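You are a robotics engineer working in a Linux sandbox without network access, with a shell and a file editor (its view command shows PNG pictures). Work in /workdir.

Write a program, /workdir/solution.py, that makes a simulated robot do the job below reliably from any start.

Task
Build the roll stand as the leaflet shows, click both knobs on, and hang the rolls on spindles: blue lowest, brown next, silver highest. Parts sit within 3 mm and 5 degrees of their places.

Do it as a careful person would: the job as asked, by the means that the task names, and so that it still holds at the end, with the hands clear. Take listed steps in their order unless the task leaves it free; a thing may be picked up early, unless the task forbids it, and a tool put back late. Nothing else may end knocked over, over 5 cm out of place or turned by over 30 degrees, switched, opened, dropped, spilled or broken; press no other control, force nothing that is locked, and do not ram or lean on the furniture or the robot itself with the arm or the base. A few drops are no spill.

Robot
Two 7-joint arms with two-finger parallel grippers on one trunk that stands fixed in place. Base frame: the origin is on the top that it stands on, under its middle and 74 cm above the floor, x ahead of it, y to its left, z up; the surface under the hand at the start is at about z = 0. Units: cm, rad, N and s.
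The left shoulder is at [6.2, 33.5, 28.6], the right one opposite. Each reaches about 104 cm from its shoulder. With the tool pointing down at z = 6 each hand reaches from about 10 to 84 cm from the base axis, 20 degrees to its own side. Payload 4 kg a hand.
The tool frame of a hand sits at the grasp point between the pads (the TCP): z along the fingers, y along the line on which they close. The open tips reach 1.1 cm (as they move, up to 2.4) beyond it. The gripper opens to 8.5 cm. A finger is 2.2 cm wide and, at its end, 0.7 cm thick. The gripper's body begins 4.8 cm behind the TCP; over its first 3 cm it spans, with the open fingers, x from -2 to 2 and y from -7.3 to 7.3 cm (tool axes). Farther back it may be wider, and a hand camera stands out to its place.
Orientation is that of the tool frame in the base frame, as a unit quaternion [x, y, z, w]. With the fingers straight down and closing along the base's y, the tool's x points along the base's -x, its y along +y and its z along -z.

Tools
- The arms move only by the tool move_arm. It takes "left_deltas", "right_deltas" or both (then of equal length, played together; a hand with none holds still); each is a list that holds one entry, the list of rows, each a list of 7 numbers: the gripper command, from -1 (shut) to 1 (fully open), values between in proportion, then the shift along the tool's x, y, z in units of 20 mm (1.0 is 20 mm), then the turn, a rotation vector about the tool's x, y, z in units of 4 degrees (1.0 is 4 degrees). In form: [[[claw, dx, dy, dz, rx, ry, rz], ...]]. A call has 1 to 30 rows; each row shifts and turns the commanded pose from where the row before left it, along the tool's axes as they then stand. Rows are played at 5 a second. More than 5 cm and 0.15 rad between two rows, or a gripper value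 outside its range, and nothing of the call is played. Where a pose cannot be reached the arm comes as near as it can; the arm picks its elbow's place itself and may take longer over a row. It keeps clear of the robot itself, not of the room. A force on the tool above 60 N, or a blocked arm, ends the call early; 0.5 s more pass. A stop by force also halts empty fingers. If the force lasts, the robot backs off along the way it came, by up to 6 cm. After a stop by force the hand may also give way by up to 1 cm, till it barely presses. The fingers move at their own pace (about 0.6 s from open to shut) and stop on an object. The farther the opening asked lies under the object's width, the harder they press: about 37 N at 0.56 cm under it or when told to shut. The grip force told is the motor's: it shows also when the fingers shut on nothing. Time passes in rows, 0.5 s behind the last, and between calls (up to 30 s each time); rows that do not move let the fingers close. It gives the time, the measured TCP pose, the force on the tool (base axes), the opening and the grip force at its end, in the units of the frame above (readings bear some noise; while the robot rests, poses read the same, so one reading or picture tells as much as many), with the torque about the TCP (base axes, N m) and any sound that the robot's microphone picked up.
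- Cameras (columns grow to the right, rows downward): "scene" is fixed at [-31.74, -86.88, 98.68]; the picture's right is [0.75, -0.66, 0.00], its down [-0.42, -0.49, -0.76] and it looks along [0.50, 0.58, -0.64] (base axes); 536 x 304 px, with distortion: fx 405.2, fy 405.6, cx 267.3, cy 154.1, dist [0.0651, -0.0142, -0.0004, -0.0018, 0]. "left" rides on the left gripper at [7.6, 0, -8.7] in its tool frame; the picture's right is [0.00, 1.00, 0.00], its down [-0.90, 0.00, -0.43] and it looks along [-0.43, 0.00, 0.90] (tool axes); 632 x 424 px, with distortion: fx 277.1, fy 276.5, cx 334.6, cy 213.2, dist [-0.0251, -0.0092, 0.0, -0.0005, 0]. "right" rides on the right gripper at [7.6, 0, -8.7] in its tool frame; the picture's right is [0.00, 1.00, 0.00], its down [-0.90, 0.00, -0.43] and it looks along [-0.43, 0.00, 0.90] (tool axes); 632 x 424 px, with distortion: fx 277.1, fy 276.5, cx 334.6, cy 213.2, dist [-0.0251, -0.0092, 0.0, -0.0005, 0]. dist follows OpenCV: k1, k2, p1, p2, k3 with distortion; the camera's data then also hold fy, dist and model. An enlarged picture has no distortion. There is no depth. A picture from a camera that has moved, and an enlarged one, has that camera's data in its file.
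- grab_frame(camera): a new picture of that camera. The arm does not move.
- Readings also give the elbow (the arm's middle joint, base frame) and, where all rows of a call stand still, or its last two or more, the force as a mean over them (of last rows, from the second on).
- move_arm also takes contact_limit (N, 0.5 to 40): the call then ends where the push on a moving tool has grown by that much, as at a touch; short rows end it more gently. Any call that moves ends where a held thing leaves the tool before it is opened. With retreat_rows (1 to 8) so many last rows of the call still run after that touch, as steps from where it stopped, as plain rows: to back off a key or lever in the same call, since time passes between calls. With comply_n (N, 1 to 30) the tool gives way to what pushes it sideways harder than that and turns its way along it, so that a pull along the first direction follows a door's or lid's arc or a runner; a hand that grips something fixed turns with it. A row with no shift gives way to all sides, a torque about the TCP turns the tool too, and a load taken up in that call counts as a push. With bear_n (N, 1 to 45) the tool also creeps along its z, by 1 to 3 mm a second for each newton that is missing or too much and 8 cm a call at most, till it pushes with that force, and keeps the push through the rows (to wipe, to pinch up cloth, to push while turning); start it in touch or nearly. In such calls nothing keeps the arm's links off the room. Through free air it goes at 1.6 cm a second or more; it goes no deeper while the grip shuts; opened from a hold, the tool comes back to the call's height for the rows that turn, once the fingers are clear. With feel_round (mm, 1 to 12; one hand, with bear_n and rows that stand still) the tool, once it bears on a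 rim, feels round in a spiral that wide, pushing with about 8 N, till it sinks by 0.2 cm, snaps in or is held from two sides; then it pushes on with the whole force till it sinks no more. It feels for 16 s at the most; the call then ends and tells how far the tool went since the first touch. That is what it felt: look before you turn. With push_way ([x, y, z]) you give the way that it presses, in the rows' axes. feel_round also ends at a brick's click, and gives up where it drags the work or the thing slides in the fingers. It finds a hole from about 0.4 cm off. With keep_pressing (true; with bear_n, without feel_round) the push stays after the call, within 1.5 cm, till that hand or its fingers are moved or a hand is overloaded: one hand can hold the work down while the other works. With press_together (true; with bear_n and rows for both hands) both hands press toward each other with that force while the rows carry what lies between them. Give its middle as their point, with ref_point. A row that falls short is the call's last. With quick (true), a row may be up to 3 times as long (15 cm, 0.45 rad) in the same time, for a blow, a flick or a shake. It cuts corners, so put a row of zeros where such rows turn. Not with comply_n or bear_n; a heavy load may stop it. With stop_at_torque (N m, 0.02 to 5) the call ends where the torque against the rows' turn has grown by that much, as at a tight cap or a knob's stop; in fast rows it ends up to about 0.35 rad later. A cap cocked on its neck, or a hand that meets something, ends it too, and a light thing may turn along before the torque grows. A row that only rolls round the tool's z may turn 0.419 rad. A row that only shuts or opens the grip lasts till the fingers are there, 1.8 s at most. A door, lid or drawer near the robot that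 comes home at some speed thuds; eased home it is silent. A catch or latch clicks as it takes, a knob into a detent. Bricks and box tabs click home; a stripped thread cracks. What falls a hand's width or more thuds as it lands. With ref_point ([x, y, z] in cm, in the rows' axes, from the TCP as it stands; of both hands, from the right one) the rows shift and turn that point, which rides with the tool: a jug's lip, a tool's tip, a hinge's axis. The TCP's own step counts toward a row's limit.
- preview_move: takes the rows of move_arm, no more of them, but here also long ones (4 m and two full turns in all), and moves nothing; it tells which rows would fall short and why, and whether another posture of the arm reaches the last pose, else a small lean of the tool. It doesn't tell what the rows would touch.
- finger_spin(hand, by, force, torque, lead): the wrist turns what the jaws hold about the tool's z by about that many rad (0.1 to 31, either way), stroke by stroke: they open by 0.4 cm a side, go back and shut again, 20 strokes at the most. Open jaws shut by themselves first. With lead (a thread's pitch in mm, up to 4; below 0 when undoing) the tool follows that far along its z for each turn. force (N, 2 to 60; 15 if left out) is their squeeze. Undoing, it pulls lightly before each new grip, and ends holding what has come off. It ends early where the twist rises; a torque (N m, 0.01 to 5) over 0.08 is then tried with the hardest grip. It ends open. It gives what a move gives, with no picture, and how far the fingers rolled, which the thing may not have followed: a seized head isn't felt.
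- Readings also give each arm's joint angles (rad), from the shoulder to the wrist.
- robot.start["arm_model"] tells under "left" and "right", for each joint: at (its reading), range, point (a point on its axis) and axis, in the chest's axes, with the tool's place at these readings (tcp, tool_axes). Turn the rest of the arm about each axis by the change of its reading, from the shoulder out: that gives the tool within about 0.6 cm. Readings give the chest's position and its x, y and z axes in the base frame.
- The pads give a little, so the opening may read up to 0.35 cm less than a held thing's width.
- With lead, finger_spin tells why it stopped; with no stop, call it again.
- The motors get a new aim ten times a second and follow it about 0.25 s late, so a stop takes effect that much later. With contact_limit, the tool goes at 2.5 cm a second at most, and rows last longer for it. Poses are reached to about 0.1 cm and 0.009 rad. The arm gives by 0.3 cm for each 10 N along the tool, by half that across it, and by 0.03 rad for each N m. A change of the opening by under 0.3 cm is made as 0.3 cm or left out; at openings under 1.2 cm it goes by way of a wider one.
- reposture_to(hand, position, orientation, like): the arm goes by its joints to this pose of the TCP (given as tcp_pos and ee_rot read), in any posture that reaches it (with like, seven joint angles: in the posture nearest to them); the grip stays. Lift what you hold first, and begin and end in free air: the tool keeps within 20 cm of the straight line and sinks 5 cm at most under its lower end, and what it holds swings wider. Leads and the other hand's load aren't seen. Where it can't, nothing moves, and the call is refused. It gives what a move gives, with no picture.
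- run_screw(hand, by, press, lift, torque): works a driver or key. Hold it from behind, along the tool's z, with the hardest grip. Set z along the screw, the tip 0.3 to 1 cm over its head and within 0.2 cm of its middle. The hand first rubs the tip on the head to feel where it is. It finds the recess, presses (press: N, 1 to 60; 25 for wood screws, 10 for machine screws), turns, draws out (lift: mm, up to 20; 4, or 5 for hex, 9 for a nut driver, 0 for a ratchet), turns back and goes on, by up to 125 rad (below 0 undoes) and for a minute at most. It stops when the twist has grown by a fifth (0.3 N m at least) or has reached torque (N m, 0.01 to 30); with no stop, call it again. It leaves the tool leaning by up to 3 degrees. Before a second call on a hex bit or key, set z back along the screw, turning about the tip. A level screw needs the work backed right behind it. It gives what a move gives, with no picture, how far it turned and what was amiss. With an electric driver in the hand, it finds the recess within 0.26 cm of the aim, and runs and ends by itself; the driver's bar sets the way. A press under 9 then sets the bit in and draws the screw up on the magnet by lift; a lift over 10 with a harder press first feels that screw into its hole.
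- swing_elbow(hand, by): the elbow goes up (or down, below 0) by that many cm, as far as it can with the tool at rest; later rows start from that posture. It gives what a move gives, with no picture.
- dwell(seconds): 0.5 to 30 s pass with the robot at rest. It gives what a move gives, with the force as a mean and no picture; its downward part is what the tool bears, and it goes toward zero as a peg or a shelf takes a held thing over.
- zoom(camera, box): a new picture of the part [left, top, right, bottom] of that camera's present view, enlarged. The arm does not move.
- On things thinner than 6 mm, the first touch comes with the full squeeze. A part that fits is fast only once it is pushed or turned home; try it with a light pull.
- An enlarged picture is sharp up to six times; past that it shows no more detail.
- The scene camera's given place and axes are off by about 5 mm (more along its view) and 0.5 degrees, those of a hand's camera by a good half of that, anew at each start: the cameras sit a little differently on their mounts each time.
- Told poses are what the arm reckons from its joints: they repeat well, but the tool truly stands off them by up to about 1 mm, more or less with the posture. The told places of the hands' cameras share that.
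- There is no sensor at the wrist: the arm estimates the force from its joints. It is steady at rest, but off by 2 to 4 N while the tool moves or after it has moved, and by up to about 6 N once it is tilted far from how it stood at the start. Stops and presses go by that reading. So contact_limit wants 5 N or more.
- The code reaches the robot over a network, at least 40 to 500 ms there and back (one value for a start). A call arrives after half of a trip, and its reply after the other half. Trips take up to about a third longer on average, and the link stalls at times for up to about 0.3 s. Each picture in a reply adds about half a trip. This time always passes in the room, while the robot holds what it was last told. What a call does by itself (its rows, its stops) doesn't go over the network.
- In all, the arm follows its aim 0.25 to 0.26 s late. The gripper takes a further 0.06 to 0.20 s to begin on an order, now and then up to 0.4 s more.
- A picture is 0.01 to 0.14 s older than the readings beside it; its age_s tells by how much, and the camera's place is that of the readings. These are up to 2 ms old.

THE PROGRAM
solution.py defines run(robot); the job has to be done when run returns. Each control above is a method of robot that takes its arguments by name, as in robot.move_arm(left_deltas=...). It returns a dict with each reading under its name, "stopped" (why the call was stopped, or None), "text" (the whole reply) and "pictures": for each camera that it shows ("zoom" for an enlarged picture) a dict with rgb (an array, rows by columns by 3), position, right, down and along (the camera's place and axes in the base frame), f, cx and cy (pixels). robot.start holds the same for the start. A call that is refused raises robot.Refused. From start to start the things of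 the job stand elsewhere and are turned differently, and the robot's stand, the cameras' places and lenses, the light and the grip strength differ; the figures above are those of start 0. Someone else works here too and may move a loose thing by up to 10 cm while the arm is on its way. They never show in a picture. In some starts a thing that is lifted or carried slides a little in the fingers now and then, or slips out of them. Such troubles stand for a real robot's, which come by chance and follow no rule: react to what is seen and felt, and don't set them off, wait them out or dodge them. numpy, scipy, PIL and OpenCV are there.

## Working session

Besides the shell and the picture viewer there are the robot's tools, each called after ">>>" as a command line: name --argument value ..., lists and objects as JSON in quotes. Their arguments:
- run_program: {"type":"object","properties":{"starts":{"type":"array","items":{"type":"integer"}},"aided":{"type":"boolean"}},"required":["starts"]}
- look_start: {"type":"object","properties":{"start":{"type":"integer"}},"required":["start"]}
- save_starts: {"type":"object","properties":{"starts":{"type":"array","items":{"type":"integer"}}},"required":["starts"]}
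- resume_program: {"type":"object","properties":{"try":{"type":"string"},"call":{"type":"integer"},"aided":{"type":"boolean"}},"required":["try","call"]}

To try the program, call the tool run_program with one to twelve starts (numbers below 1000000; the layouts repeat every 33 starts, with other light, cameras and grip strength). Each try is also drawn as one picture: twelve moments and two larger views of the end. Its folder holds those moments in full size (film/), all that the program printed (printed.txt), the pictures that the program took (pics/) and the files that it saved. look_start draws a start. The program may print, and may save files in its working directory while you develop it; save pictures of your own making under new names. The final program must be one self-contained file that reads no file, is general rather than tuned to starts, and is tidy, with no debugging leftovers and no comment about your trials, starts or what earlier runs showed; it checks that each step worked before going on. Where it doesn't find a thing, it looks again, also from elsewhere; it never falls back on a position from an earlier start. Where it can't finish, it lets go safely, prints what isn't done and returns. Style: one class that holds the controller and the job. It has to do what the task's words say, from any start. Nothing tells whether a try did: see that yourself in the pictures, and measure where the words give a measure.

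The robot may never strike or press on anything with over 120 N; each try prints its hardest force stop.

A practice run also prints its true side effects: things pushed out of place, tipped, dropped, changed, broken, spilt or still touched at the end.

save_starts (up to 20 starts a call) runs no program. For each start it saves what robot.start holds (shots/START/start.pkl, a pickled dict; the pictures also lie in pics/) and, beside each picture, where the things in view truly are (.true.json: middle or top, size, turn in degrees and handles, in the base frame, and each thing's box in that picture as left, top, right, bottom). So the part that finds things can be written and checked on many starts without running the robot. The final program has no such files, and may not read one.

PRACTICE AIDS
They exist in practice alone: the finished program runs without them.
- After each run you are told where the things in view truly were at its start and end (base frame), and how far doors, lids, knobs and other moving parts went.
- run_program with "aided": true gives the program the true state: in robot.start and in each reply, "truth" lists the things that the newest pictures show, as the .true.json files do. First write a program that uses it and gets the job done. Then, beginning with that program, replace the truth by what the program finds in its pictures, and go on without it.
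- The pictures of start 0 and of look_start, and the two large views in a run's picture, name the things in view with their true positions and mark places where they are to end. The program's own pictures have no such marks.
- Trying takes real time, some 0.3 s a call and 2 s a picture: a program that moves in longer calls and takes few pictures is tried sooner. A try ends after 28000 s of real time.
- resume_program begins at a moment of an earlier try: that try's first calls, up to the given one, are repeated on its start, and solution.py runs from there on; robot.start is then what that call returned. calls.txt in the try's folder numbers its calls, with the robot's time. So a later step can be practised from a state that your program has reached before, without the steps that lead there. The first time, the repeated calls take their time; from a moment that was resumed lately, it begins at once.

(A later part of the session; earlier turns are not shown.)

```bash
cd /workdir; cat dev/p3_vision.py dev/p4_survey.py
```

```text
    # ------------------------------------------------------------ seeing

    def look(self, hand):
        return self.new_view(hand, self.robot.grab_frame(camera=hand)["pictures"][hand])

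    def new_view(self, hand, picture):
        told = self.tool[hand] @ self.camera[hand]
        view = Record(hand=hand, told=told, pose=told @ self.mount[hand], dist=picture.get("dist", np.zeros(5)),
                      focal=np.array([picture["f"], picture.get("fy", picture["f"])]),
                      centre=np.array([picture["cx"], picture["cy"]]),
                      image=cv2.GaussianBlur(np.float32(picture["rgb"]), (0, 0), 0.6))
        view.screen = self.robot_depths(view)
        tints = np.log(cv2.GaussianBlur(view.image, (0, 0), 0.7) + 2)
        view.tints = np.dstack([tints[..., 0] - tints[..., 1], tints[..., 2] - tints[..., 1], tints[..., 1]])
        if hand not in self.white:
            self.white[hand] = self.bench_tint(view)
        view.tints -= np.float32([*self.white[hand][:2], np.percentile(view.tints[::4, ::4, 2], 80)])
        return view

    def robot_depths(self, view):
        """At a quarter of the picture's size, how far off the robot itself blocks the view."""
        rows, columns = np.indices(np.array(view.image.shape[:2]) // 4 + 1)
        flat = (4 * np.dstack([columns, rows]) - view.centre) / view.focal
        rays = np.float32(unit(np.dstack([flat * (1 - view.dist[0] * np.sum(flat ** 2, -1, keepdims=True)), np.ones(rows.shape)])))
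        depths = np.full(rows.shape, 1000, np.float32)
        other = OTHER[view.hand]
        body = hand_balls(round(self.width[other], 1))
        body = body[body[:, 3] > 1]
        balls = np.vstack([self.trunk_balls(), carried(self.tool[other], body)]
                          + [self.arm_balls(hand, self.joints[hand]) for hand in HANDS])
        for centre, radius in zip(moved(inverse(view.pose), balls[:, :3]), balls[:, 3]):
            if centre[2] > 0 and norm(centre) > radius + 2:
                depths[rays @ np.float32(centre) > np.sqrt(centre @ centre - radius ** 2)] = centre[2]
        for hand in HANDS:
            palm = (1.7, [(3.4, -4.8), (3.4, -8.0), (0, -8.0), (0, -4.8)])
            for (half, corners), side in itertools.product(finger_pieces(round(self.width[hand], 1)) + [palm], (-1, 1)):
                corners = np.array([(x, side * y, z) for y, z in corners for x in (-half, half)])
                pixels, away = project(view, moved(self.tool[hand], corners))
                if away.min() > 0.5:
                    cv2.fillConvexPoly(depths, cv2.convexHull(np.int32(np.clip(pixels * 4, -1e5, 1e5))), 0.0, shift=4)
        return cv2.erode(depths, np.ones((3, 3)))

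    @staticmethod
    def bench_tint(view):
        """The commonest light and nearly neutral tint where the bench top lies in the view."""
        points = np.array(list(itertools.product(np.arange(0, 50, 1.5), np.arange(-55, 55, 1.5), [0.0])))
        pixels, depths = project(view, points)
        tints = sample(view.tints, pixels)[in_sight(view, pixels, depths)]
        tints = tints[norm(tints[:, :2] - [0.08, -0.11]) < 0.22]
        tints = tints[tints[:, 2] > np.percentile(tints[:, 2], 55)]
        near = norm((tints[:, None] - tints) / [0.03, 0.04, 0.2]) < 1
        return np.median(tints[near[np.argmax(near.sum(1))]], 0)

    @staticmethod
    def body(parts, spread, axes=None):
        """Parts that move as one, with their leeway along and about the given axes (else the bench's, turned with the part)."""
        if axes is None:
            pose = parts[0].pose
            ahead = pose[:3, 0] if abs(pose[2, 0]) < 0.7 else pose[:3, 1]
            axes = shift(*moved(pose, parts[0].shape.middle)) @ turn(Z, heading(ahead))
        return Record(parts=parts, spread=np.array(spread, float), axes=axes, went=np.zeros(6),
                      places=[inverse(axes) @ part.pose for part in parts])

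    def traces(self, body, view, leeway):
        """For each part of the body that shows, its edges and the colour steps within the leeway of them."""
        for part in body.parts:
            edges = outline(part, view, self.parts.values())
            if len(edges.points) > 3:
                reach = np.clip(np.percentile(norm(leverage(edges, body.axes) * leeway), 80) * 2.5 + 3, 4, 45)
                yield edges, steps_across(view, edges, part.shape.colour, int(reach))

    @staticmethod
    def nudge(body, step):
        body.went = gap(body.axes, body.axes @ motion(body.went) @ motion(step))
        for part, place in zip(body.parts, body.places):
            part.pose = body.axes @ motion(body.went) @ place

    @staticmethod
    def stacked(traces):
        """Offsets, weights and pixels per cm of all traces together."""
        most = max(places.shape[1] for _, (places, _) in traces)
        return ([np.vstack([np.pad(steps[k], ((0, 0), (0, most - steps[k].shape[1]))) for _, steps in traces]) for k in (0, 1)]
                + [np.concatenate([norm(edges.gain) for edges, _ in traces])])

    def snap(self, body, views, guesses=30):
        """Brings a body from anywhere within its leeway roughly onto its edges."""
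        traces = [trace for view in views for trace in self.traces(body, view, body.spread)]
        if traces:
            slopes = np.vstack([leverage(edges, body.axes) for edges, _ in traces])
            firsts = np.random.default_rng(0).normal(size=(guesses, 6)) * body.spread * np.linspace(0, 1.3, guesses)[:, None]
            blur = 0.35 * np.median(norm(slopes * body.spread) / self.stacked(traces)[2])
            some = slice(None, None, len(slopes) // 400 + 1)
            self.nudge(body, align(slopes[some], *[rows[some] for rows in self.stacked(traces)], firsts, -body.went,
                                   body.spread, blur * 0.7 ** np.arange(9)))

    def fit(self, bodies, views, loose=(), mounts=False, blurs=(0.15, 0.04)):
        """Lays the bodies exactly on their edges; loose views, and if asked the cameras' mounts, may give as well."""
        spread = np.concatenate([body.spread for body in bodies] + [[0.07] * 3 + [0.07] * 3] * len(loose)
                                + [[0.25, 0.25, 0.45] + [0.35] * 3] * 2 * mounts)
        given = np.zeros((len(loose), 6))
        for blur in blurs:
            traces, slopes = [], []
            for (b, body), view in itertools.product(enumerate(bodies), views):
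                for edges, steps in self.traces(body, view, np.r_[[blur] * 3, 0, 0, 0]):
                    rows = np.zeros((len(edges.points), len(spread) // 6, 6))
                    rows[:, b] = leverage(edges, body.axes @ motion(body.went))
                    columns = [len(bodies) + k for k, other in enumerate(loose) if other is view]
                    rows[:, columns + [HANDS.index(view.hand) - 2] * mounts] = -leverage(edges, view.pose)[:, None]
                    traces.append((edges, steps))
                    slopes.append(rows.reshape(len(rows), -1))
            if not traces:
                return
            went = np.concatenate([body.went for body in bodies] + list(given)
                                  + [gap(np.eye(4), self.mount[hand]) for hand in HANDS] * mounts)
            step = align(np.vstack(slopes), *self.stacked(traces), np.zeros((1, len(spread))), -went, spread,
                         blur * 0.7 ** np.arange(7)).reshape(-1, 6)
            for body, part_step in zip(bodies, step):
                self.nudge(body, part_step)
            given += step[len(bodies):len(bodies) + len(loose)]
            for hand, mount_step in zip(HANDS * mounts, step[-2:]):
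                self.mount[hand] = self.mount[hand] @ motion(mount_step)
            for view in views:
                view.pose = view.told @ self.mount[view.hand]
            for view, offset in zip(loose, given):
                view.pose = view.pose @ motion(offset)

    def match(self, part, views, claims=None):
        """How well the part shows on all its sides where it is thought to be (0 to 1), and how many cm of edge are in sight."""
        hits, counts = np.zeros(8), np.zeros(8)
        for k, view in enumerate(views):
            edges = outline(part, view, self.parts.values())
            if len(edges.points) > 3:
                places, weights = steps_across(view, edges, part.shape.colour, 4)
                width = np.hypot(1.0, 0.05 * norm(edges.gain))[:, None]
                hit = np.max(weights * np.exp(-0.5 * (places / width) ** 2), 1)
                if claims:
                    hit *= 1 - 0.7 * sample(claims[k], edges.pixels)
                outward = edges.gain @ self.body([part], 0).axes[:3, :3]
                sides = np.rint(np.arctan2(outward[:, 1], outward[:, 0]) * 4 / np.pi).astype(int) % 8
                hits += np.bincount(sides, hit * np.where(edges.rim, 1.0, 0.3), 8)
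                counts += np.bincount(sides, np.where(edges.rim, 1.0, 0.3), 8)
        return (np.sum(np.sqrt(hits)) / (np.sum(np.sqrt(counts)) + 1)) ** 2, counts.sum() * part.shape.step

    def claimed(self, view, but):
        """A mask of the edges in the view that belong to known parts."""
        mask = np.zeros(view.image.shape[:2], np.float32)
        for part in self.parts.values():
            if part is not but:
                edges = outline(part, view, [other for other in self.parts.values() if other is not but])
                along = edges.across[:, ::-1] * [1, -1] * norm(edges.gain)[:, None] * part.shape.step / 2
                cv2.polylines(mask, list(np.int32(np.rint(np.stack([edges.pixels - along, edges.pixels + along], 1)))), False, 1.0, 2)
        return mask

    def plan_view(self, part, views, cells, height):
        """Seen from above at this height: where the part's colour shows, and how strong and which way the edges run."""
        points = np.dstack([cells, np.full(cells.shape[:2], height)])
        total, count = np.zeros((3,) + cells.shape[:2], np.float32), np.zeros(cells.shape[:2], np.float32)
        for view in views:
            pixels, depths = project(view, points)
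            taken = np.max([hull(view, moved(other.pose, other.shape.points)) for other in self.parts.values()
                            if other is not part and other.shape.colour != "grey"] + [hull(view, np.zeros((0, 3)))], 0)
            free = in_sight(view, pixels, depths) & (sample(cv2.dilate(taken, np.ones((5, 5))), pixels) < 0.5)
            tints = sample(cv2.blur(view.tints, (2, 2)), pixels)
            total += free * np.array([likeness(tints, part.shape.colour), *edge_field(tints * [2, 2, 1], 0.06)])
            count += free
        total[0] += 0.1 * (0.2 + 0.7 * total[0].sum() / (count.sum() + 1))
        return total / (count + 0.1)

    def candidates(self, part, rest, views, area, count):
        """The poses in the area at which the part, resting this way, gets the most votes from the views."""
        cells = np.dstack(np.meshgrid(*[np.arange(low - 18, high + 18, CELL) for low, high in area]))
        size = [fft.next_fast_len(n) for n in cells.shape[:2]]
        heights = moved(rest, part.shape.points)[:, 2]
        layers = np.linspace(heights.min(), heights.max(), 5 if np.ptp(heights) > 6 else 2)
        half = int(part.shape.radius / CELL) + 6
        patch = np.dstack(np.meshgrid(*[CELL / 3 * np.arange(-3 * half - 1, 3 * half + 2)] * 2))
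        yaws = np.arange(0, 360 if part.kind == "panel" else 180, max(3, 30 / part.shape.radius))
        votes = np.zeros((len(yaws), *size), np.float32)

        def tally(fields, kernels):
            return fft.irfft2(np.sum(fields * np.conj(fft.rfft2(np.float32(kernels), size)), 0), size)

        for low, high in zip(layers, layers[1:]):
            fields = fft.rfft2(self.plan_view(part, views, cells, (low + high) / 2), size)
            foot = np.float32(np.any([distance(part.shape, moved(inverse(rest), np.dstack([patch, np.full(patch.shape[:2], z)]))) < 0.05
                                      for z in np.linspace(low + 0.15, high - 0.15, 5)], 0))
            for k, yaw in enumerate(yaws):
                turned = cv2.warpAffine(foot, cv2.getRotationMatrix2D([3 * half + 1] * 2, -yaw, 1), foot.shape)
                inside = cv2.resize(turned, [2 * half + 1] * 2, interpolation=cv2.INTER_AREA)
                ring = cv2.dilate(inside, np.ones((7, 7))) - inside
                votes[k] += tally(fields[:1], [inside / inside.sum() - 0.6 * ring / ring.sum()])
                if len(layers) == 2:
                    facing = np.rint((np.degrees(np.arctan2(*np.gradient(inside))) - yaw) / 90) % 4
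                    sides = [edge_field(inside[..., None], 0.3) * (facing == side) for side in range(4)]
                    votes[k] += (sum(np.sqrt(np.maximum(tally(fields[1:], side), 0)) for side in sides)
                                 / sum(np.sqrt(np.hypot(*side).sum()) for side in sides)) ** 2
        votes = np.roll(votes, (half, half), (1, 2))[:, :cells.shape[0], :cells.shape[1]]
        votes[:, np.any((cells < np.transpose(area)[0]) | (cells > np.transpose(area)[1]), -1)] = -9
        poses = []
        for _ in range(count):
            k, row, column = np.unravel_index(np.argmax(votes), votes.shape)
            poses.append(shift(*cells[row, column]) @ turn(Z, yaws[k]) @ rest)
            alike = abs(np.sin(np.radians(yaws - yaws[k]) * 180 / (yaws[-1] + yaws[1]))) < 1.5 / part.shape.radius
            votes[alike] -= 9 * (norm(cells - cells[row, column]) < 2.2)
        return poses

    def free_space(self, part, area):
        """A function that tells, to a cm, how far points are from the bench and all else that this part could rest on."""
        low, high = np.c_[np.transpose(area) + [[-15], [15]], (-2, 28)].astype(int)
        cells = np.indices(high - low).transpose(1, 2, 3, 0) + low
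        things = self.obstacles(HANDS[0], [part], alone=True).things
        free = np.min([cells @ normal - offset for normal, offset in self.limits]
                      + [norm(cells[..., :2] - arm.points[0, :2]) - 4.8 for arm in self.arms.values()]
                      + [distance(thing.shape, moved(inverse(thing.pose), cells)) for thing in things], 0)
        return lambda points: free[tuple(np.moveaxis(np.clip(np.rint(points).astype(int), low, high - 1) - low, -1, 0))]

    def stray_edges(self, part, view, claim):
        """The view's edge field near the part's colour, without what belongs to known parts, the robot or the room."""
        bench = BENCH[np.all([BENCH @ normal >= offset for normal, offset in self.limits], 0)]
        known = np.max([claim, cv2.resize(view.screen, claim.shape[::-1]) < 999, 0.8 - 0.8 * hull(view, bench)]
                       + [hull(view, fixture.shape.points) for fixture in self.fixtures], 0)
        weight = (1 - cv2.dilate(known, np.ones((5, 5)))) * (0.1 + cv2.dilate(likeness(view.tints, part.shape.colour), np.ones((5, 5))))
        return np.float32(edge_field(view.tints * [2, 2, 1], 0.06) * weight).transpose(1, 2, 0)

    def tumbles(self, part, views, claims, area, count):
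        """The poses in the area that fit the stray edges best, for a part that may have come to rest in any way."""
        random, many, size = np.random.default_rng(0), 30000, part.shape.radius
        fields = [self.stray_edges(part, view, claim) for view, claim in zip(views, claims)]
        free, corners = self.free_space(part, area), random.choice(part.shape.points, 40) - part.shape.middle
        angles = np.c_[random.uniform(0, 360, many), random.laplace(0, 12, (many, 2)) + [0, 180] * random.integers(2, size=(many, 1))]
        turns = Rotation.from_euler("ZYX", angles, degrees=True)
        lowest = np.min(turns.as_matrix()[:, 2] @ corners.T, 1)
        middles = np.c_[random.uniform(*np.transpose(area), (many, 2)), random.exponential(2.0, many) - lowest]
        for blur, kept in ((7, 500), (7, 400), (5, 300), (5, 200), (3.5, 150), (2.5, 100), (2.5, 60), (1.8, 50), (1.8, count)):
            clear = free(middles[:, None] + corners @ turns.as_matrix().transpose(0, 2, 1)).min(1)
            scores = (sketch_match(part.kind, middles, turns, views, [blur * cv2.GaussianBlur(field, (0, 0), blur) for field in fields])
                      / (1 + (np.where(clear < 0, clear, clear / 2) / (1 + blur / 7)) ** 4))
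            best = unlike(middles, turns, np.argsort(-scores), 2 + size / 4, size, kept)
            strays = random.normal(size=(2, 30, len(best), 3)) * blur / 7 * np.linspace(0, 1.5, 30)[:, None, None]
            strays[0] += strays[0][..., :1] * size / 6 * turns[best].apply(X)
            middles = (middles[best] + strays[0]).reshape(-1, 3)
            turns = Rotation.from_rotvec(strays[1].reshape(-1, 3) / size * 1.3) * turns[np.tile(best, 30)]
        return [frame(*axes.T[:2], middle) @ shift(*-part.shape.middle) for middle, axes in zip(middles[:count], turns[:count].as_matrix())]

    def find(self, part, views, rests, area):
        """Looks for the part all over the area, and next to its like in the rack; gives the match at the best place."""
        claims = [self.claimed(view, part) for view in views]
        guesses = [(pose, spread) for rest, spread in rests
                   for pose in self.candidates(part, rest, views, area, {"panel": 10, "silver": 16}.get(part.kind, 4))]
        guesses += [(other.pose @ shift(z=side * RACK_PITCH) @ turn(Y, flip), rests[0][1]) for other in self.parts.values()
                    if other is not part and other.kind == part.kind == "panel" for side in (1, -1) for flip in (0, 180)]
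        if part.lost:
            spins = {"rail": (0, 90, 180, 270), "tie": (0, 90)}.get(part.kind, (0,))
            guesses += [(pose @ turn(X, spin), TUMBLED) for pose in self.tumbles(part, views, claims, area, 12) for spin in spins]
        if part.lost and part.kind == "spindle":
            guesses += [guess for roll in map(self.parts.get, SEATS) if roll.hold and not roll.lost for guess in in_roll(roll)]
        return self.best_guess(part, views, guesses, claims)

    def best_guess(self, part, views, guesses, claims=None):
        """Leaves the part where it matches best near these poses, each within its leeway; gives that match."""
        found = []
        for part.pose, spread in guesses:
            self.snap(self.body([part], spread), views, 80)
            self.snap(self.body([part], 0.6 * np.array(spread)), views, 80 if part.lost else 30)
            score, seen = self.match(part, views, claims)
            found.append((score * min(1.0, seen / part.shape.radius / 2.5) * (not self.overlaps(part)), part.pose))
        score, part.pose = max(found, key=lambda item: item[0])
        return score

    def overlaps(self, part):
        """Whether the part would reach deep into the bench or into another part."""
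        points = moved(part.pose, part.shape.points)
        return points[:, 2].min() < -0.7 or any(
            np.mean(distance(other.shape, moved(inverse(other.pose), points)) < -0.1) > 0.12
            for other in self.parts.values() if other is not part and other.shape.colour != "grey")

    # ------------------------------------------------------------ finding the parts

    def glance(self, hand, target, reach, lean=0.0, yaws=(-90, -60, -120, -30, -150, 90, 150, 30)):
        """A view of the target from above, in a list that is empty if the hand cannot get there."""
        if self.visit(hand, [viewpoint(target, reach + more, yaw, lean) for more in (0, 5) for yaw in yaws]):
            return [self.look(hand)]
        return []

    def lookouts(self):
        """Further places to look from: hand and point of the bench."""
        wall = -self.limits[2][1]
        return [("left", (16, min(wall - 14, 54), 0)), ("left", (18, 12, 0)), ("right", (16, -50, 0)), ("right", (18, -14, 0)),
                ("left", (42, wall - 26, 0)), ("right", (42, wall - 90, 0))]

    def views_of(self, spot, reach):
        """Two views of a spot from different sides, by an empty hand if there is one."""
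        yaws, views = (-60, -150, -30, -120, -90, 180, 0, 150, 30, 120, 60, 90), []
        poses = [viewpoint(spot, reach + more, yaw, lean) for lean, more, yaw in itertools.product((18, 40, -10), (0, 6), yaws)]
        for hand in sorted(HANDS, key=lambda side: norm(self.arms[side].points[0, :3] - spot) + 100 * len(self.holds[side])):
            while len(views) < 2 and self.visit(hand, poses):
                views.append(self.look(hand))
                poses = [pose for pose in poses if angle(moved(pose, CAMERA) - spot, views[0].pose[:3, 3] - spot) > 22]
        return views

    def locate(self, part, views, rests, area, lookouts):
        """Finds a part, and gives its match; until it is sure it takes more views, of the likeliest place and then from the lookouts."""
        score = self.find(part, views, rests, area)
        if score < SURE[part.kind]:
            views += self.views_of(part.pose[:3, 3] * [1, 1, 0], 36)
            while (score := self.find(part, views, rests, area)) < SURE[part.kind] and lookouts:
                views += self.glance(*lookouts.pop(0), 44)
        print(part.name, round(score, 2), part.pose[:3, 3].round(1))  # DEV
        return score

    def examine(self, part):
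        """Looks closely at a loose part, to tell exactly where it rests, and a knob on which end or side."""
        views, found = self.views_of(part.pose[:3, 3], 18 + part.shape.radius), []
        rolling = 3.0 * X * (part.kind in ("panel", "rail", "tie"))
        self.snap(self.body([part], LOOSE + np.r_[0, 0, 0, rolling]), views, 80)
        for part.pose in [shift(*part.pose[:3, 3]) @ stance for stance in STANCES] if part.kind == "knob" else [part.pose]:
            body = self.body([part], np.r_[0.2, 0.2, 0.3, rolling + (0.1, 1.0, 10 / part.shape.radius)])
            self.snap(body, views)
            self.fit([body], views)
            found.append((self.match(part, views)[0], part.pose))
        score, part.pose = max(found, key=lambda item: item[0])
        print(" examine", part.name, len(views), np.array([s for s, _ in found]), part.pose[:3, 3], part.pose[:3, 0])  # DEV
        if part.kind == "knob":
            if self.wrong_way_round(part, views):
                part.pose = part.pose @ turn(Z, 180)
            if abs(rise := min(KNOB_LEVELS - part.pose[2, 3], key=abs)) < 0.5 or not part.strayed:
                part.pose = shift(z=rise) @ part.pose

    @staticmethod
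    def wrong_way_round(knob, views):
        """Whether the views show the knob's bore, which is dark, where its top is thought to be, or the top for the bore."""
        votes = 0.0
        for view in views:
            facing = unit(moved(inverse(knob.pose), view.pose[:3, 3]))[0]
            rings = np.array([np.c_[np.full(18, np.sign(facing) * KNOB_HEIGHT / 2), circle(radius, (0, 0))] for radius in (0.3, 0.76)])
            inner, outer = sample(view.image[..., 0], project(view, moved(knob.pose, rings))[0])
            dark = np.percentile(inner, 25) < 0.45 * np.median(outer)
            print("  bore %.2f %.2f" % (facing, np.percentile(inner, 25) / np.median(outer)), end="")  # DEV
            votes += (facing if dark else -facing) * (abs(facing) > 0.5)
        return votes > 0

    def discover(self, name, views, area, lookouts):
        """Finds a part that is not known yet."""
        kind = name.rstrip(" 123")
        part = self.new_part(kind, np.eye(4), name)
        if self.locate(part, views, RESTS[kind], area, lookouts) < 0.7 * SURE[kind]:
            raise Trouble(f"the {name} is nowhere to be seen")
        self.parts[name] = part
        return part

    def survey(self):
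        """Finds all parts, and how the cameras sit on the hands."""
        views, near = [], []
        for hand, side in (("left", 1), ("right", -1)):
            views += self.glance(hand, (26, 29 * side, 0), 52, yaws=(-35, -60, -10, -90))
        base = self.discover("base", views, [(15, 50), (-30, 40)], [("right", (32, -10, 0)), ("left", (32, 15, 0))])
        middle = base.pose[:3, 3] + BASE_TOP * Z
        self.limits[2] = (-Y, -middle[1] - 56)
        for hand, side in (("right", -1), ("left", 1)):
            near += self.glance(hand, middle, 33, 15, (-60, -40, -80)) + self.glance(hand, middle, 34, 5, (-170, -150, 170, -125))
            views += self.glance(hand, (35, middle[1] + 32 * side, 0), 47, yaws=(-150, -125, -100, 180))
        self.snap(self.body([base], FLAT), near)
        base.pose = levelled(base.pose)
        self.fit([self.body([base], STILL)], views + near, views + near, mounts=True, blurs=(0.6, 0.4, 0.2, 0.1))
        lookouts, bench = self.lookouts(), [(1, 52), (middle[1] - 62, middle[1] + 62)]
        for name in ("tie", "rail", "spindle 1", "spindle 2", "spindle 3", "blue", "brown", "panel 1", "panel 2"):
            self.discover(name, views, bench, lookouts)
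        racked = [part for part in self.parts.values() if part.kind not in SEATS]
        for part in racked:
            rest = RESTS[part.kind][0][0]
            part.pose = levelled(part.pose @ inverse(rest)) @ rest
        self.fit([self.body([part], STILL) for part in racked], views + near, views + near, mounts=True, blurs=(0.3, 0.15, 0.05))
        for name, side in (("left tray", 1), ("right tray", -1)):
            tray = self.discover(name, views, [(22, 45), sorted(middle[1] + side * np.array([20, 52]))], [])
            tray.pose = tray.pose @ turn(Z, -90 * round(heading(tray.pose[:3, 0]) / 90))
        for name in ("knob 1", "knob 2", "silver"):
            self.discover(name, views, bench, lookouts)
        left, right = (self.parts[name].pose[:3, 3] for name in ("left tray", "right tray"))
        leaflet = unit(np.array([-26.5, 0, 19.3]))
        self.limits = [(Z, 0.0), (-X, -right[0] - 38), (-Y, -max((left[1] + right[1]) / 2 + 56, left[1] + 21)),
                       (leaflet, leaflet[0] * (right[0] + 15))]
        for name in ("silver", "blue", "brown", "knob 1", "knob 2"):
            self.examine(self.parts[name])

    def find_again(self, part):
        """Looks for a part that has been moved or has fallen, round where it last was and then all over the bench."""
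        last, spot, wall = part.pose, part.pose[:3, 3] * [1, 1, 0], -self.limits[2][1]
        views, rests = self.views_of(spot, 38), RESTS[part.kind] + FALLEN[part.kind]
        if last[2, 3] < 6:
            rests.append((inverse(levelled(last)) @ last, (0.8, 0.8, 0.8, 4.0, 4.0, 2.5)))
        if self.locate(part, views, rests, [(at - 24, at + 24) for at in spot[:2]], []) < SURE[part.kind]:
            views += [view for lookout in self.lookouts() for view in self.glance(*lookout, 44)]
            if self.locate(part, views, rests, [(1, 60), (wall - 118, wall)], []) < 0.7 * SURE[part.kind]:
                part.pose = last
                raise Trouble(f"the {part.name} is nowhere to be seen")
        part.lost, part.strayed = False, True
        self.examine(part)

    def find_stand(self):
        """Looks at the stand from above, and all round for it if it has been moved."""
        base = self.parts["base"]
        last, parts = base.pose, self.parts
        views, found = self.views_of(last[:3, 3] + BASE_TOP * Z, 40), []
        self.parts = {name: part for name, part in parts.items() if part.place is None}
        self.find(base, views, RESTS["base"], [(at - 14, at + 14) for at in last[:2, 3]])
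        self.parts = parts
        for base.pose in (last, base.pose @ turn(Z, 180 * (angle(base.pose[:3, 0], last[:3, 0]) > 90))):
            stand = self.stand()
            self.snap(stand, views)
            self.fit([stand], views)
            found.append((self.match(base, views)[0], base.pose))
        score, base.pose = max(found, key=lambda item: item[0])
        print("stand", round(score, 2), gap(last, base.pose))  # DEV
        self.stand()
        self.stand_checked = True
```

```bash
cd /workdir; cat dev/p5_handle.py
```

```text
    # ------------------------------------------------------------ choosing holds

    @staticmethod
    def approach(tool):
        """The stops for taking something with the tool at this pose."""
        return [tool @ shift(z=-7), tool, shift(z=7) @ tool]

    def delivery(self, kind, tool):
        """The stops for putting a part on the stand with the tool at this pose."""
        axes = self.parts["base"].pose[:3, :3]
        return [shift(*axes @ offset) @ tool for offset in ENTRIES[kind]] + [tool, tool @ shift(z=-7)]

    def choices(self, hand, part, poses, hold, stops_for, joints, limit=30.0):
        """Ever easier ones of the part's poses for this hold: their cost, the pose and the posture."""
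        obstacles, least = self.obstacles(hand, [part], alone=True), -0.2 if part.kind in SEATS else 0.02
        tools = [pose @ hold.pose for pose in poses]
        now = self.forward(hand, joints)[0]
        costs = [angle(tool[:3, 2], -Z) / 30 + norm(gap(now, tool)[3:]) / 400 + 0.6 * (pose[2, 3] - poses[0][2, 3])
                 for pose, tool in zip(poses, tools)]
        for k in np.argsort(costs):
            if costs[k] >= limit:
                break
            stops = stops_for(tools[k])
            room = self.hand_room([tools[k]] + line([tools[k], tools[k] @ shift(z=-7)], 1.0), hold.opening, obstacles, enough=least)
            if room >= least:
                room = min(room, self.hand_room(line(stops, 1.2), hold.width, obstacles, enough=least))
            cost = costs[k] + 4 * max(0.45 - room, 0)
            if room >= least and cost < limit and (posture := self.posture_for(hand, stops, obstacles)) is not None:
                cost += 0.1 * np.abs(posture - joints).max() + max(abs(posture[6]) - 2.6, 0) + 4 * max(1.1 - posture[3], 0)
                yield cost, poses[k], posture
                limit = min(limit, cost)

    def deliveries(self, hand, part, goals, hold, joints, limit=30.0):
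        """The choices for letting go of the part at one of the goals."""
        return self.choices(hand, part, goals, new_hold(0, hold.pose, hold.width, RELEASE), partial(self.delivery, part.kind), joints, limit)

    def plan(self, part, goals, hands=HANDS, ways=holds):
        """The best hand and hold for taking the part, and if there are goals for bringing it to one of them; or None."""
        best, least = None, 30.0
        for hand in sorted(hands, key=lambda side: norm(self.arms[side].points[0, :3] - part.pose[:3, 3])):
            for hold in ways(part.kind):
                if hold.cost >= least:
                    break
                taking, pose, posture = easiest(self.choices(hand, part, twins(part.kind, part.pose), hold, self.approach,
                                                             self.joints[hand], least - hold.cost))
                setting, goal = 0.0, None
                if goals and pose is not None:
                    setting, goal, _ = easiest(self.deliveries(hand, part, goals, hold, posture, least - hold.cost - taking))
                if hold.cost + taking + setting < least:
                    least = hold.cost + taking + setting
                    best = Record(cost=least, part=part, hand=hand, hold=hold, pose=pose, goal=goal)
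            least -= 0.5
        return best

    # ------------------------------------------------------------ taking and letting go

    def clasp(self, hand, part, width):
        """Closes the fingers on the part, on a roll by stages and only so far that it holds; tells whether it does."""
        if part.kind not in SEATS:
            self.fingers(hand, 0)
            return abs(self.width[hand] + 0.05 - width) < 0.25
        for under in (0.33, 0.43, 0.53, 0.63):
            self.fingers(hand, width + 0.3)
            self.fingers(hand, width - under)
            print(f"  ({under:.2f} {self.width[hand]} {self.reply[hand + '_grasp_force']})", end="")  # DEV
            if self.reply[hand + "_grasp_force"] > GENTLE:
                return self.width[hand] < width + 0.25
        return False

    def seize(self, plan):
        """Goes to a part that lies somewhere, and takes hold of it."""
        hand, part = plan.hand, plan.part
        part.pose = plan.pose
        print(part.kind, hand, round(plan.cost, 2), self.reply["t"])  # DEV
        self.fingers(hand, plan.hold.opening)
        self.go(hand, self.approach(part.pose @ plan.hold.pose), [part])
        self.close_in(hand, part, plan.hold)
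        part.home = part.pose

    def close_in(self, hand, part, hold):
        """Looks at the part from close by, and closes the fingers on it; a spindle that lies in it comes along."""
        view, giver = self.look(hand), self.holder(part)
        body = self.body([part], (0.3, 0.3, 0.15, 0.5, 0.5, 1.0))
        self.snap(body, [view])
        self.fit([body], [view])
        if part.kind == "knob" and abs(rise := min(KNOB_LEVELS - part.pose[2, 3], key=abs)) < 0.5:
            eye = view.pose[:3, 3] - part.pose[:3, 3]
            part.pose = shift(*eye * rise / eye[2]) @ part.pose
        score, seen = self.match(part, [view])
        print(" pick", part.name, hand, body.went, round(score, 2), round(seen))  # DEV
        part.lost, part.place = not giver, None
        if score < 0.6 * SURE[part.kind] and not giver:
            raise Trouble(f"the {part.name} is not where it was")
        back, grasp, _ = self.approach(part.pose @ hold.pose)
        self.move(hand, back, grasp @ shift(z=-5))
        if self.play(hand, line([self.tool[hand], grasp], 0.5), contact_limit=10):
            raise Trouble(f"the {hand} hand met something on its way to the {part.name}")
        if not self.clasp(hand, part, hold.width):
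            raise Trouble(f"the {hand} hand has no proper hold on the {part.name} ({self.width[hand]})")
        off = gap(np.eye(4), inverse(self.tool[hand]) @ grasp) * [1, 0, 1, 0, 1, 0]
        part.hold, part.lost, self.holds[hand] = hold, False, [part] + self.inside(part)
        for each in self.holds[hand]:
            each.grip = each.taken = motion(off) @ inverse(part.pose @ hold.pose) @ each.pose
        if giver:
            del self.holds[giver][-len(self.holds[hand]):]

    def inside(self, roll):
        """The spindle that lies in this roll, in a list that is empty if there is none."""
        places = [(part, inverse(roll.pose) @ part.pose) for part in self.spare("spindle") if not part.lost]
        return [part for part, at in places if roll.kind in SEATS and norm(at[1:3, 3]) < CORE and abs(at[0, 3]) < 18 and abs(at[0, 0]) > 0.98]

    def way_out(self, hand):
        """The shift that takes the hand with its load out of the work: straight up, unless there is much more room aslant."""
        obstacles, load = self.obstacles(hand), self.load_points(hand)

        def merit(way):
            rooms = [self.hand_room([shift(*far * way) @ self.tool[hand]], self.width[hand], obstacles, load) for far in (1.5, 3, 4.3, 5.6, 7)]
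            return min(*rooms, 0.2) + 0.12 * min(rooms[-1], 3.5) + 0.25 * way[2] ** 8

        return 7 * max([Z] + [unit(Z + lean * turn(Z, yaw)[:3, 0]) for lean in (0.3, 1.0, 2.5) for yaw in range(0, 360, 30)], key=merit)

    def pick(self, plan):
        self.seize(plan)
        way = self.way_out(plan.hand) if plan.part.strayed else 7 * Z
        for share, step in ((0.3, 0.7), (0.7, 2.0)):
            self.move(plan.hand, shift(*share * way) @ self.tool[plan.hand], step=step)
        views = self.sight(plan.hand)
        if self.inside(plan.part):
            self.show(plan.hand)
        if plan.part.kind == "knob" and self.wrong_way_round(plan.part, views):
            self.set_down(plan.hand)
            plan.part.pose = plan.part.pose @ turn(Z, 180)
            raise Trouble(f"the {plan.part.name} was the other way round")

    def load_body(self, hand, views):
        """What the hand holds, as a body that lies on its edges.

        Where it does not show it is sought further off, and so is any panel, whose steps look much alike.
        """
        parts, pads, found = self.holds[hand], self.tool[hand] @ shift(z=1.2), []
        thorough = parts[0].kind == "panel" or len(views) > sum(map(bool, self.holds.values()))
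        for slide in SLIDES:
            for part in parts:
                part.pose = pads @ slide @ shift(z=-1.2) @ part.taken
            body = self.body(parts, IN_HAND, pads)
            self.snap(body, views)
            self.fit([body], views)
            found.append((self.match(parts[0], views)[0] * (1.0 if not found else 0.92 if thorough else 0.75), body))
            if found[0][0] > 0.6 * SURE[parts[0].kind] and not thorough:
                break
        body = max(found, key=lambda item: item[0])[1]
        self.nudge(body, np.zeros(6))
        body.slid = bool(body is not found[0][1] or norm(body.went / body.spread) > 3)
        return body

    def sight(self, *hands, bodies=()):
        """Measures how the loads sit in these hands, and in the same pictures where the other bodies are."""
        views = [self.look(hand) for hand in hands]
        loads = {hand: self.load_body(hand, views) for hand in hands if self.holds[hand]}
        for body in bodies:
            self.snap(body, views)
        self.fit([*loads.values(), *bodies], views)
        for hand, load in loads.items():
            for part in load.parts:
                part.grip = inverse(self.tool[hand]) @ part.pose
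                if load.slid or len(hands) > 1:
                    part.taken = part.grip
        print("  hand", *[f"{b.went[[0, 1, 2, 4, 5]]} {self.match(b.parts[0], views)[0]:.2f}" + " SLID" * getattr(b, "slid", 0) * 1 for b in [*loads.values(), *bodies]])  # DEV
        return views

    def show(self, hand):
        """Holds the load up with its flank to the other hand's camera, which sees best how far it has slid, and what lies in a roll."""
        side, part = 1 if hand == "left" else -1, self.holds[hand][0]
        if self.visit(hand, [shift(34, side * y, 30) @ turn(Z, yaw) @ self.hanging(hand) for y in (16, 24) for yaw in (0, 180)]):
            spot = self.tool[hand][:3, 3] - 3 * Z
            if self.visit(OTHER[hand], [viewpoint(spot, 36, 90 * side + yaw, lean) for lean in (60, 45) for yaw in (0, 25, -25)], alone=False):
                views = self.sight(hand, OTHER[hand])
                if part.kind in SEATS:
                    self.look_inside(hand, views[1:])

    def look_inside(self, hand, views):
        """Finds out whether a spindle that was in the hand's roll, or that is missing, lies in it, and where."""
        roll, *spindles = self.holds[hand]
        for spindle in spindles or [part for part in self.spare("spindle") if part.lost][:1]:
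            last, spindle.lost = spindle.pose, True
            score = self.best_guess(spindle, views, in_roll(roll))
            print("  inside", round(score, 2), moved(inverse(roll.pose), spindle.pose[:3, 3]))  # DEV
            if score > 0.6 * SURE["spindle"]:
                self.fit([self.body([spindle], IN_ROLL)], views)
                spindle.grip = spindle.taken = inverse(self.tool[hand]) @ spindle.pose
                self.holds[hand], spindle.lost = [roll, spindle], False
            else:
                self.holds[hand], spindle.pose, spindle.grip = [roll], last, None

    def release(self, hand):
        self.back_off(hand, self.unload(hand)[0].hold.width)

    def back_off(self, hand, width):
        """Opens the fingers from this width, and draws the hand back."""
        self.fingers(hand, width + RELEASE)
        away = self.tool[hand] @ shift(z=-7)
        self.play(hand, line([self.tool[hand], away @ shift(z=4.5)], 1.0))
        self.move(hand, away)

    def holder(self, part):
        return next((hand for hand in HANDS if any(part is held for held in self.holds[hand])), None)

    def lower(self, hand, target, force, beyond=0.4):
        """Goes down until the load meets something; gives how far above the target that is."""
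        self.play(hand, line([self.tool[hand], shift(z=-beyond) @ target], 0.25), contact_limit=force)
        return self.tool[hand][2, 3] - target[2, 3]

    def set_down(self, hand):
        """Puts the hand's load back where it was taken from, or if that will not do on a free part of the bench."""
        part, load, obstacles = self.holds[hand][0], self.load_points(hand), self.obstacles(hand, alone=True)
        height = -moved(self.hanging(hand), load)[:, 2].min()
        spots = (shift(x, y, height) @ turn(Z, yaw) @ self.hanging(hand)
                 for y, x, yaw in itertools.product((0, 12, -12, 24, -24, 36, -36), (16, 50, 24), (-90, 90, 180, 0)))
        free = (tool for tool in spots if self.hand_room([shift(z=2) @ tool], self.width[hand], obstacles, load) > 1.5)
        for tool in itertools.chain([part.home @ inverse(part.grip)], free):
            stops = self.approach(tool)[::-1]
            if self.hand_room(stops, self.width[hand], obstacles) > -0.4 and self.posture_for(hand, stops, obstacles) is not None:
                self.go(hand, stops)
                part.lost = self.lower(hand, tool, 8) > 0.6
                return self.release(hand)
        raise Trouble(f"there is no place to set down the {part.name}")

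    def withdraw(self, hand):
        """Takes a hand that is close to something out of the work, and opens it if it is empty."""
        if self.hand_room([self.tool[hand]], self.width[hand], self.obstacles(hand), self.load_points(hand)) < 3 or self.tool[hand][2, 3] < 12:
            if not self.holds[hand]:
                self.fingers(hand, self.width[hand] + RELEASE)
            away = shift(*self.way_out(hand)) @ self.tool[hand] if self.holds[hand] else self.tool[hand] @ shift(z=-7)
            self.play(hand, line([self.tool[hand], away], 0.5), contact_limit=25)
        if not self.holds[hand] and self.hand_room([self.tool[hand]], OPEN, self.obstacles(hand)) > 1:
            self.fingers(hand, OPEN)

    # ------------------------------------------------------------ both hands together

    def hands_clear(self, part, way):
        """Whether the other hand can go this way, given in the held part's axes, past the hand that holds it."""
        hand, back = self.holder(part), inverse(part.grip)
        own = [carried(back @ shift(z=z), hand_balls(round(self.width[hand] + RELEASE, 1))) for z in (0, -7)]
        own += [np.pad(moved(back @ roll.grip, roll.shape.points), ((0, 0), (0, 1))) for roll in self.holds[hand][:-1] if roll is not part]
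        return all(apart(np.vstack(own), carried(stop, hand_balls(round(way.opening, 1)))) > 0.4 for stop in line(way.stops, 3.5)[::-1])

    def meetings(self, part, ways):
        """Poses for the held part high between the arms, each with one of the ways, those first that suit both arms best."""
        side, found = 1 if self.holder(part) == "left" else -1, []
        for way, spin, yaw in itertools.product(ways, range(0, 360, 15), range(10, 360, 20)):
            pose = turn(Z, yaw) @ turn(X, spin)
            tools = pose @ inverse(part.grip), pose @ way.stops[-2]
            wrists = [moved(tool, -18 * Z) for tool in tools]
            cost = way.cost + sum(angle(tool[:3, 2], -Z) ** 2 for tool in tools) / 900 + angle(wrists[0] - wrists[1], side * Y) / 30
            found += [(cost + more, (x, side * y, z), pose, way) for x, y, z, more in MEETING_SPOTS]
        return [(shift(*spot) @ pose, way) for _, spot, pose, way in heapq.nsmallest(400, found, key=lambda item: item[0])]

    def meet(self, part, ways, onward):
        """Takes the held part up between the arms, and the other hand to the start of one of these ways to it; gives that way.

        From the holding hand's pose and posture, onward gives the stops by which it goes on afterwards, or None if it cannot.
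        """
        hand = self.holder(part)
        other, obstacles = OTHER[hand], {each: self.obstacles(each, alone=True) for each in HANDS}
        for pose, way in self.meetings(part, list(itertools.islice(filter(partial(self.hands_clear, part), ways), 6))):
            tool, stops = pose @ inverse(part.grip), [pose @ stop for stop in way.stops]
            room = min(self.hand_room(poses, self.width[each], obstacles[each], self.load_points(each))
                       for each, poses in ((hand, [tool]), (other, stops)))
            joints = self.posture_for(other, stops, obstacles[other]) if room > 2 else None
            for posture in self.postures(hand, tool)[:3] if joints is not None else []:
                near = np.vstack([self.arm_balls(other, each) for each in self.follow(other, joints, line(stops, 3.0))[::-4]])
                if apart(near, self.arm_balls(hand, posture)) > 3 and (further := onward(tool, posture)) is not None:
                    print("  meet", pose[:3, 3], *[round(angle(each[:3, 2], -Z)) for each in (tool, stops[0])], round(heading(pose[:3, 0])))  # DEV
                    self.make_way(hand, [posture])
                    self.travel(hand, posture, further, alone=True)
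                    self.travel(other, joints, stops[1:], alone=True)
                    return way
        raise Trouble(f"the hands cannot meet at the {part.name}")

    def takeovers(self, part, goals):
        """The ways in which the other hand can take hold of the held part, those first that are good for the goals."""
        taker, later = OTHER[self.holder(part)], []
        for hold in makeshifts(part.kind):
            ways = []
            for twin in twins(part.kind, part.pose)[::3 if part.kind in SEATS or part.kind == "spindle" else 1]:
                grasp = inverse(part.pose) @ twin @ hold.pose
                stops = [grasp @ shift(z=-13), grasp @ shift(z=-7), grasp]
                if self.holds[OTHER[taker]][0] is not part:
                    stops.append(shift(np.sign(grasp[0, 3]) * 26) @ grasp)
                ways.append(Record(cost=hold.cost, stops=stops, opening=hold.opening, hold=hold, twin=inverse(part.pose) @ twin))
            ways = [way for way in ways if self.hands_clear(part, way)]
            if ways and self.suits(taker, part, goals, hold):
                yield from ways
            else:
                later += [Record(**{**vars(way), "cost": way.cost + 8}) for way in ways]
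        yield from later

    def suits(self, hand, part, goals, hold):
        """Whether this is a proper hold, and one with which the hand can bring the part to one of the goals."""
        return hold.proper and (not goals or any(self.deliveries(hand, part, goals, hold, self.joints[hand])))

    def hand_over(self, part, goals):
        """The other hand takes over the held part in the air; a spindle it draws out of its roll."""
        giver, width = self.holder(part), part.hold and part.hold.width
        taker, obstacles = OTHER[giver], self.obstacles(giver, alone=True)

        def onward(tool, posture):
            stops = [tool, tool @ shift(z=-7)]
            return stops if self.passable(giver, posture, stops, obstacles) else None

        way = self.meet(part, self.takeovers(part, goals), onward)
        self.fingers(taker, way.opening)
        part.grip, part.taken, part.pose = part.grip @ way.twin, part.taken @ way.twin, part.pose @ way.twin
        self.move(taker, part.pose @ way.hold.pose @ shift(z=-7))
        self.close_in(taker, part, way.hold)
        if self.holds[giver]:
            outward = part.pose[:3, 0] * np.sign(way.hold.pose[0, 3])
            if self.play(taker, line([self.tool[taker], shift(*26 * outward) @ self.tool[taker]], 1.0), contact_limit=10):
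                self.release(taker)
                part.lost = True
                raise Trouble("the spindle does not come out of the roll")
        else:
            self.back_off(giver, width)
        self.sight(taker)
```

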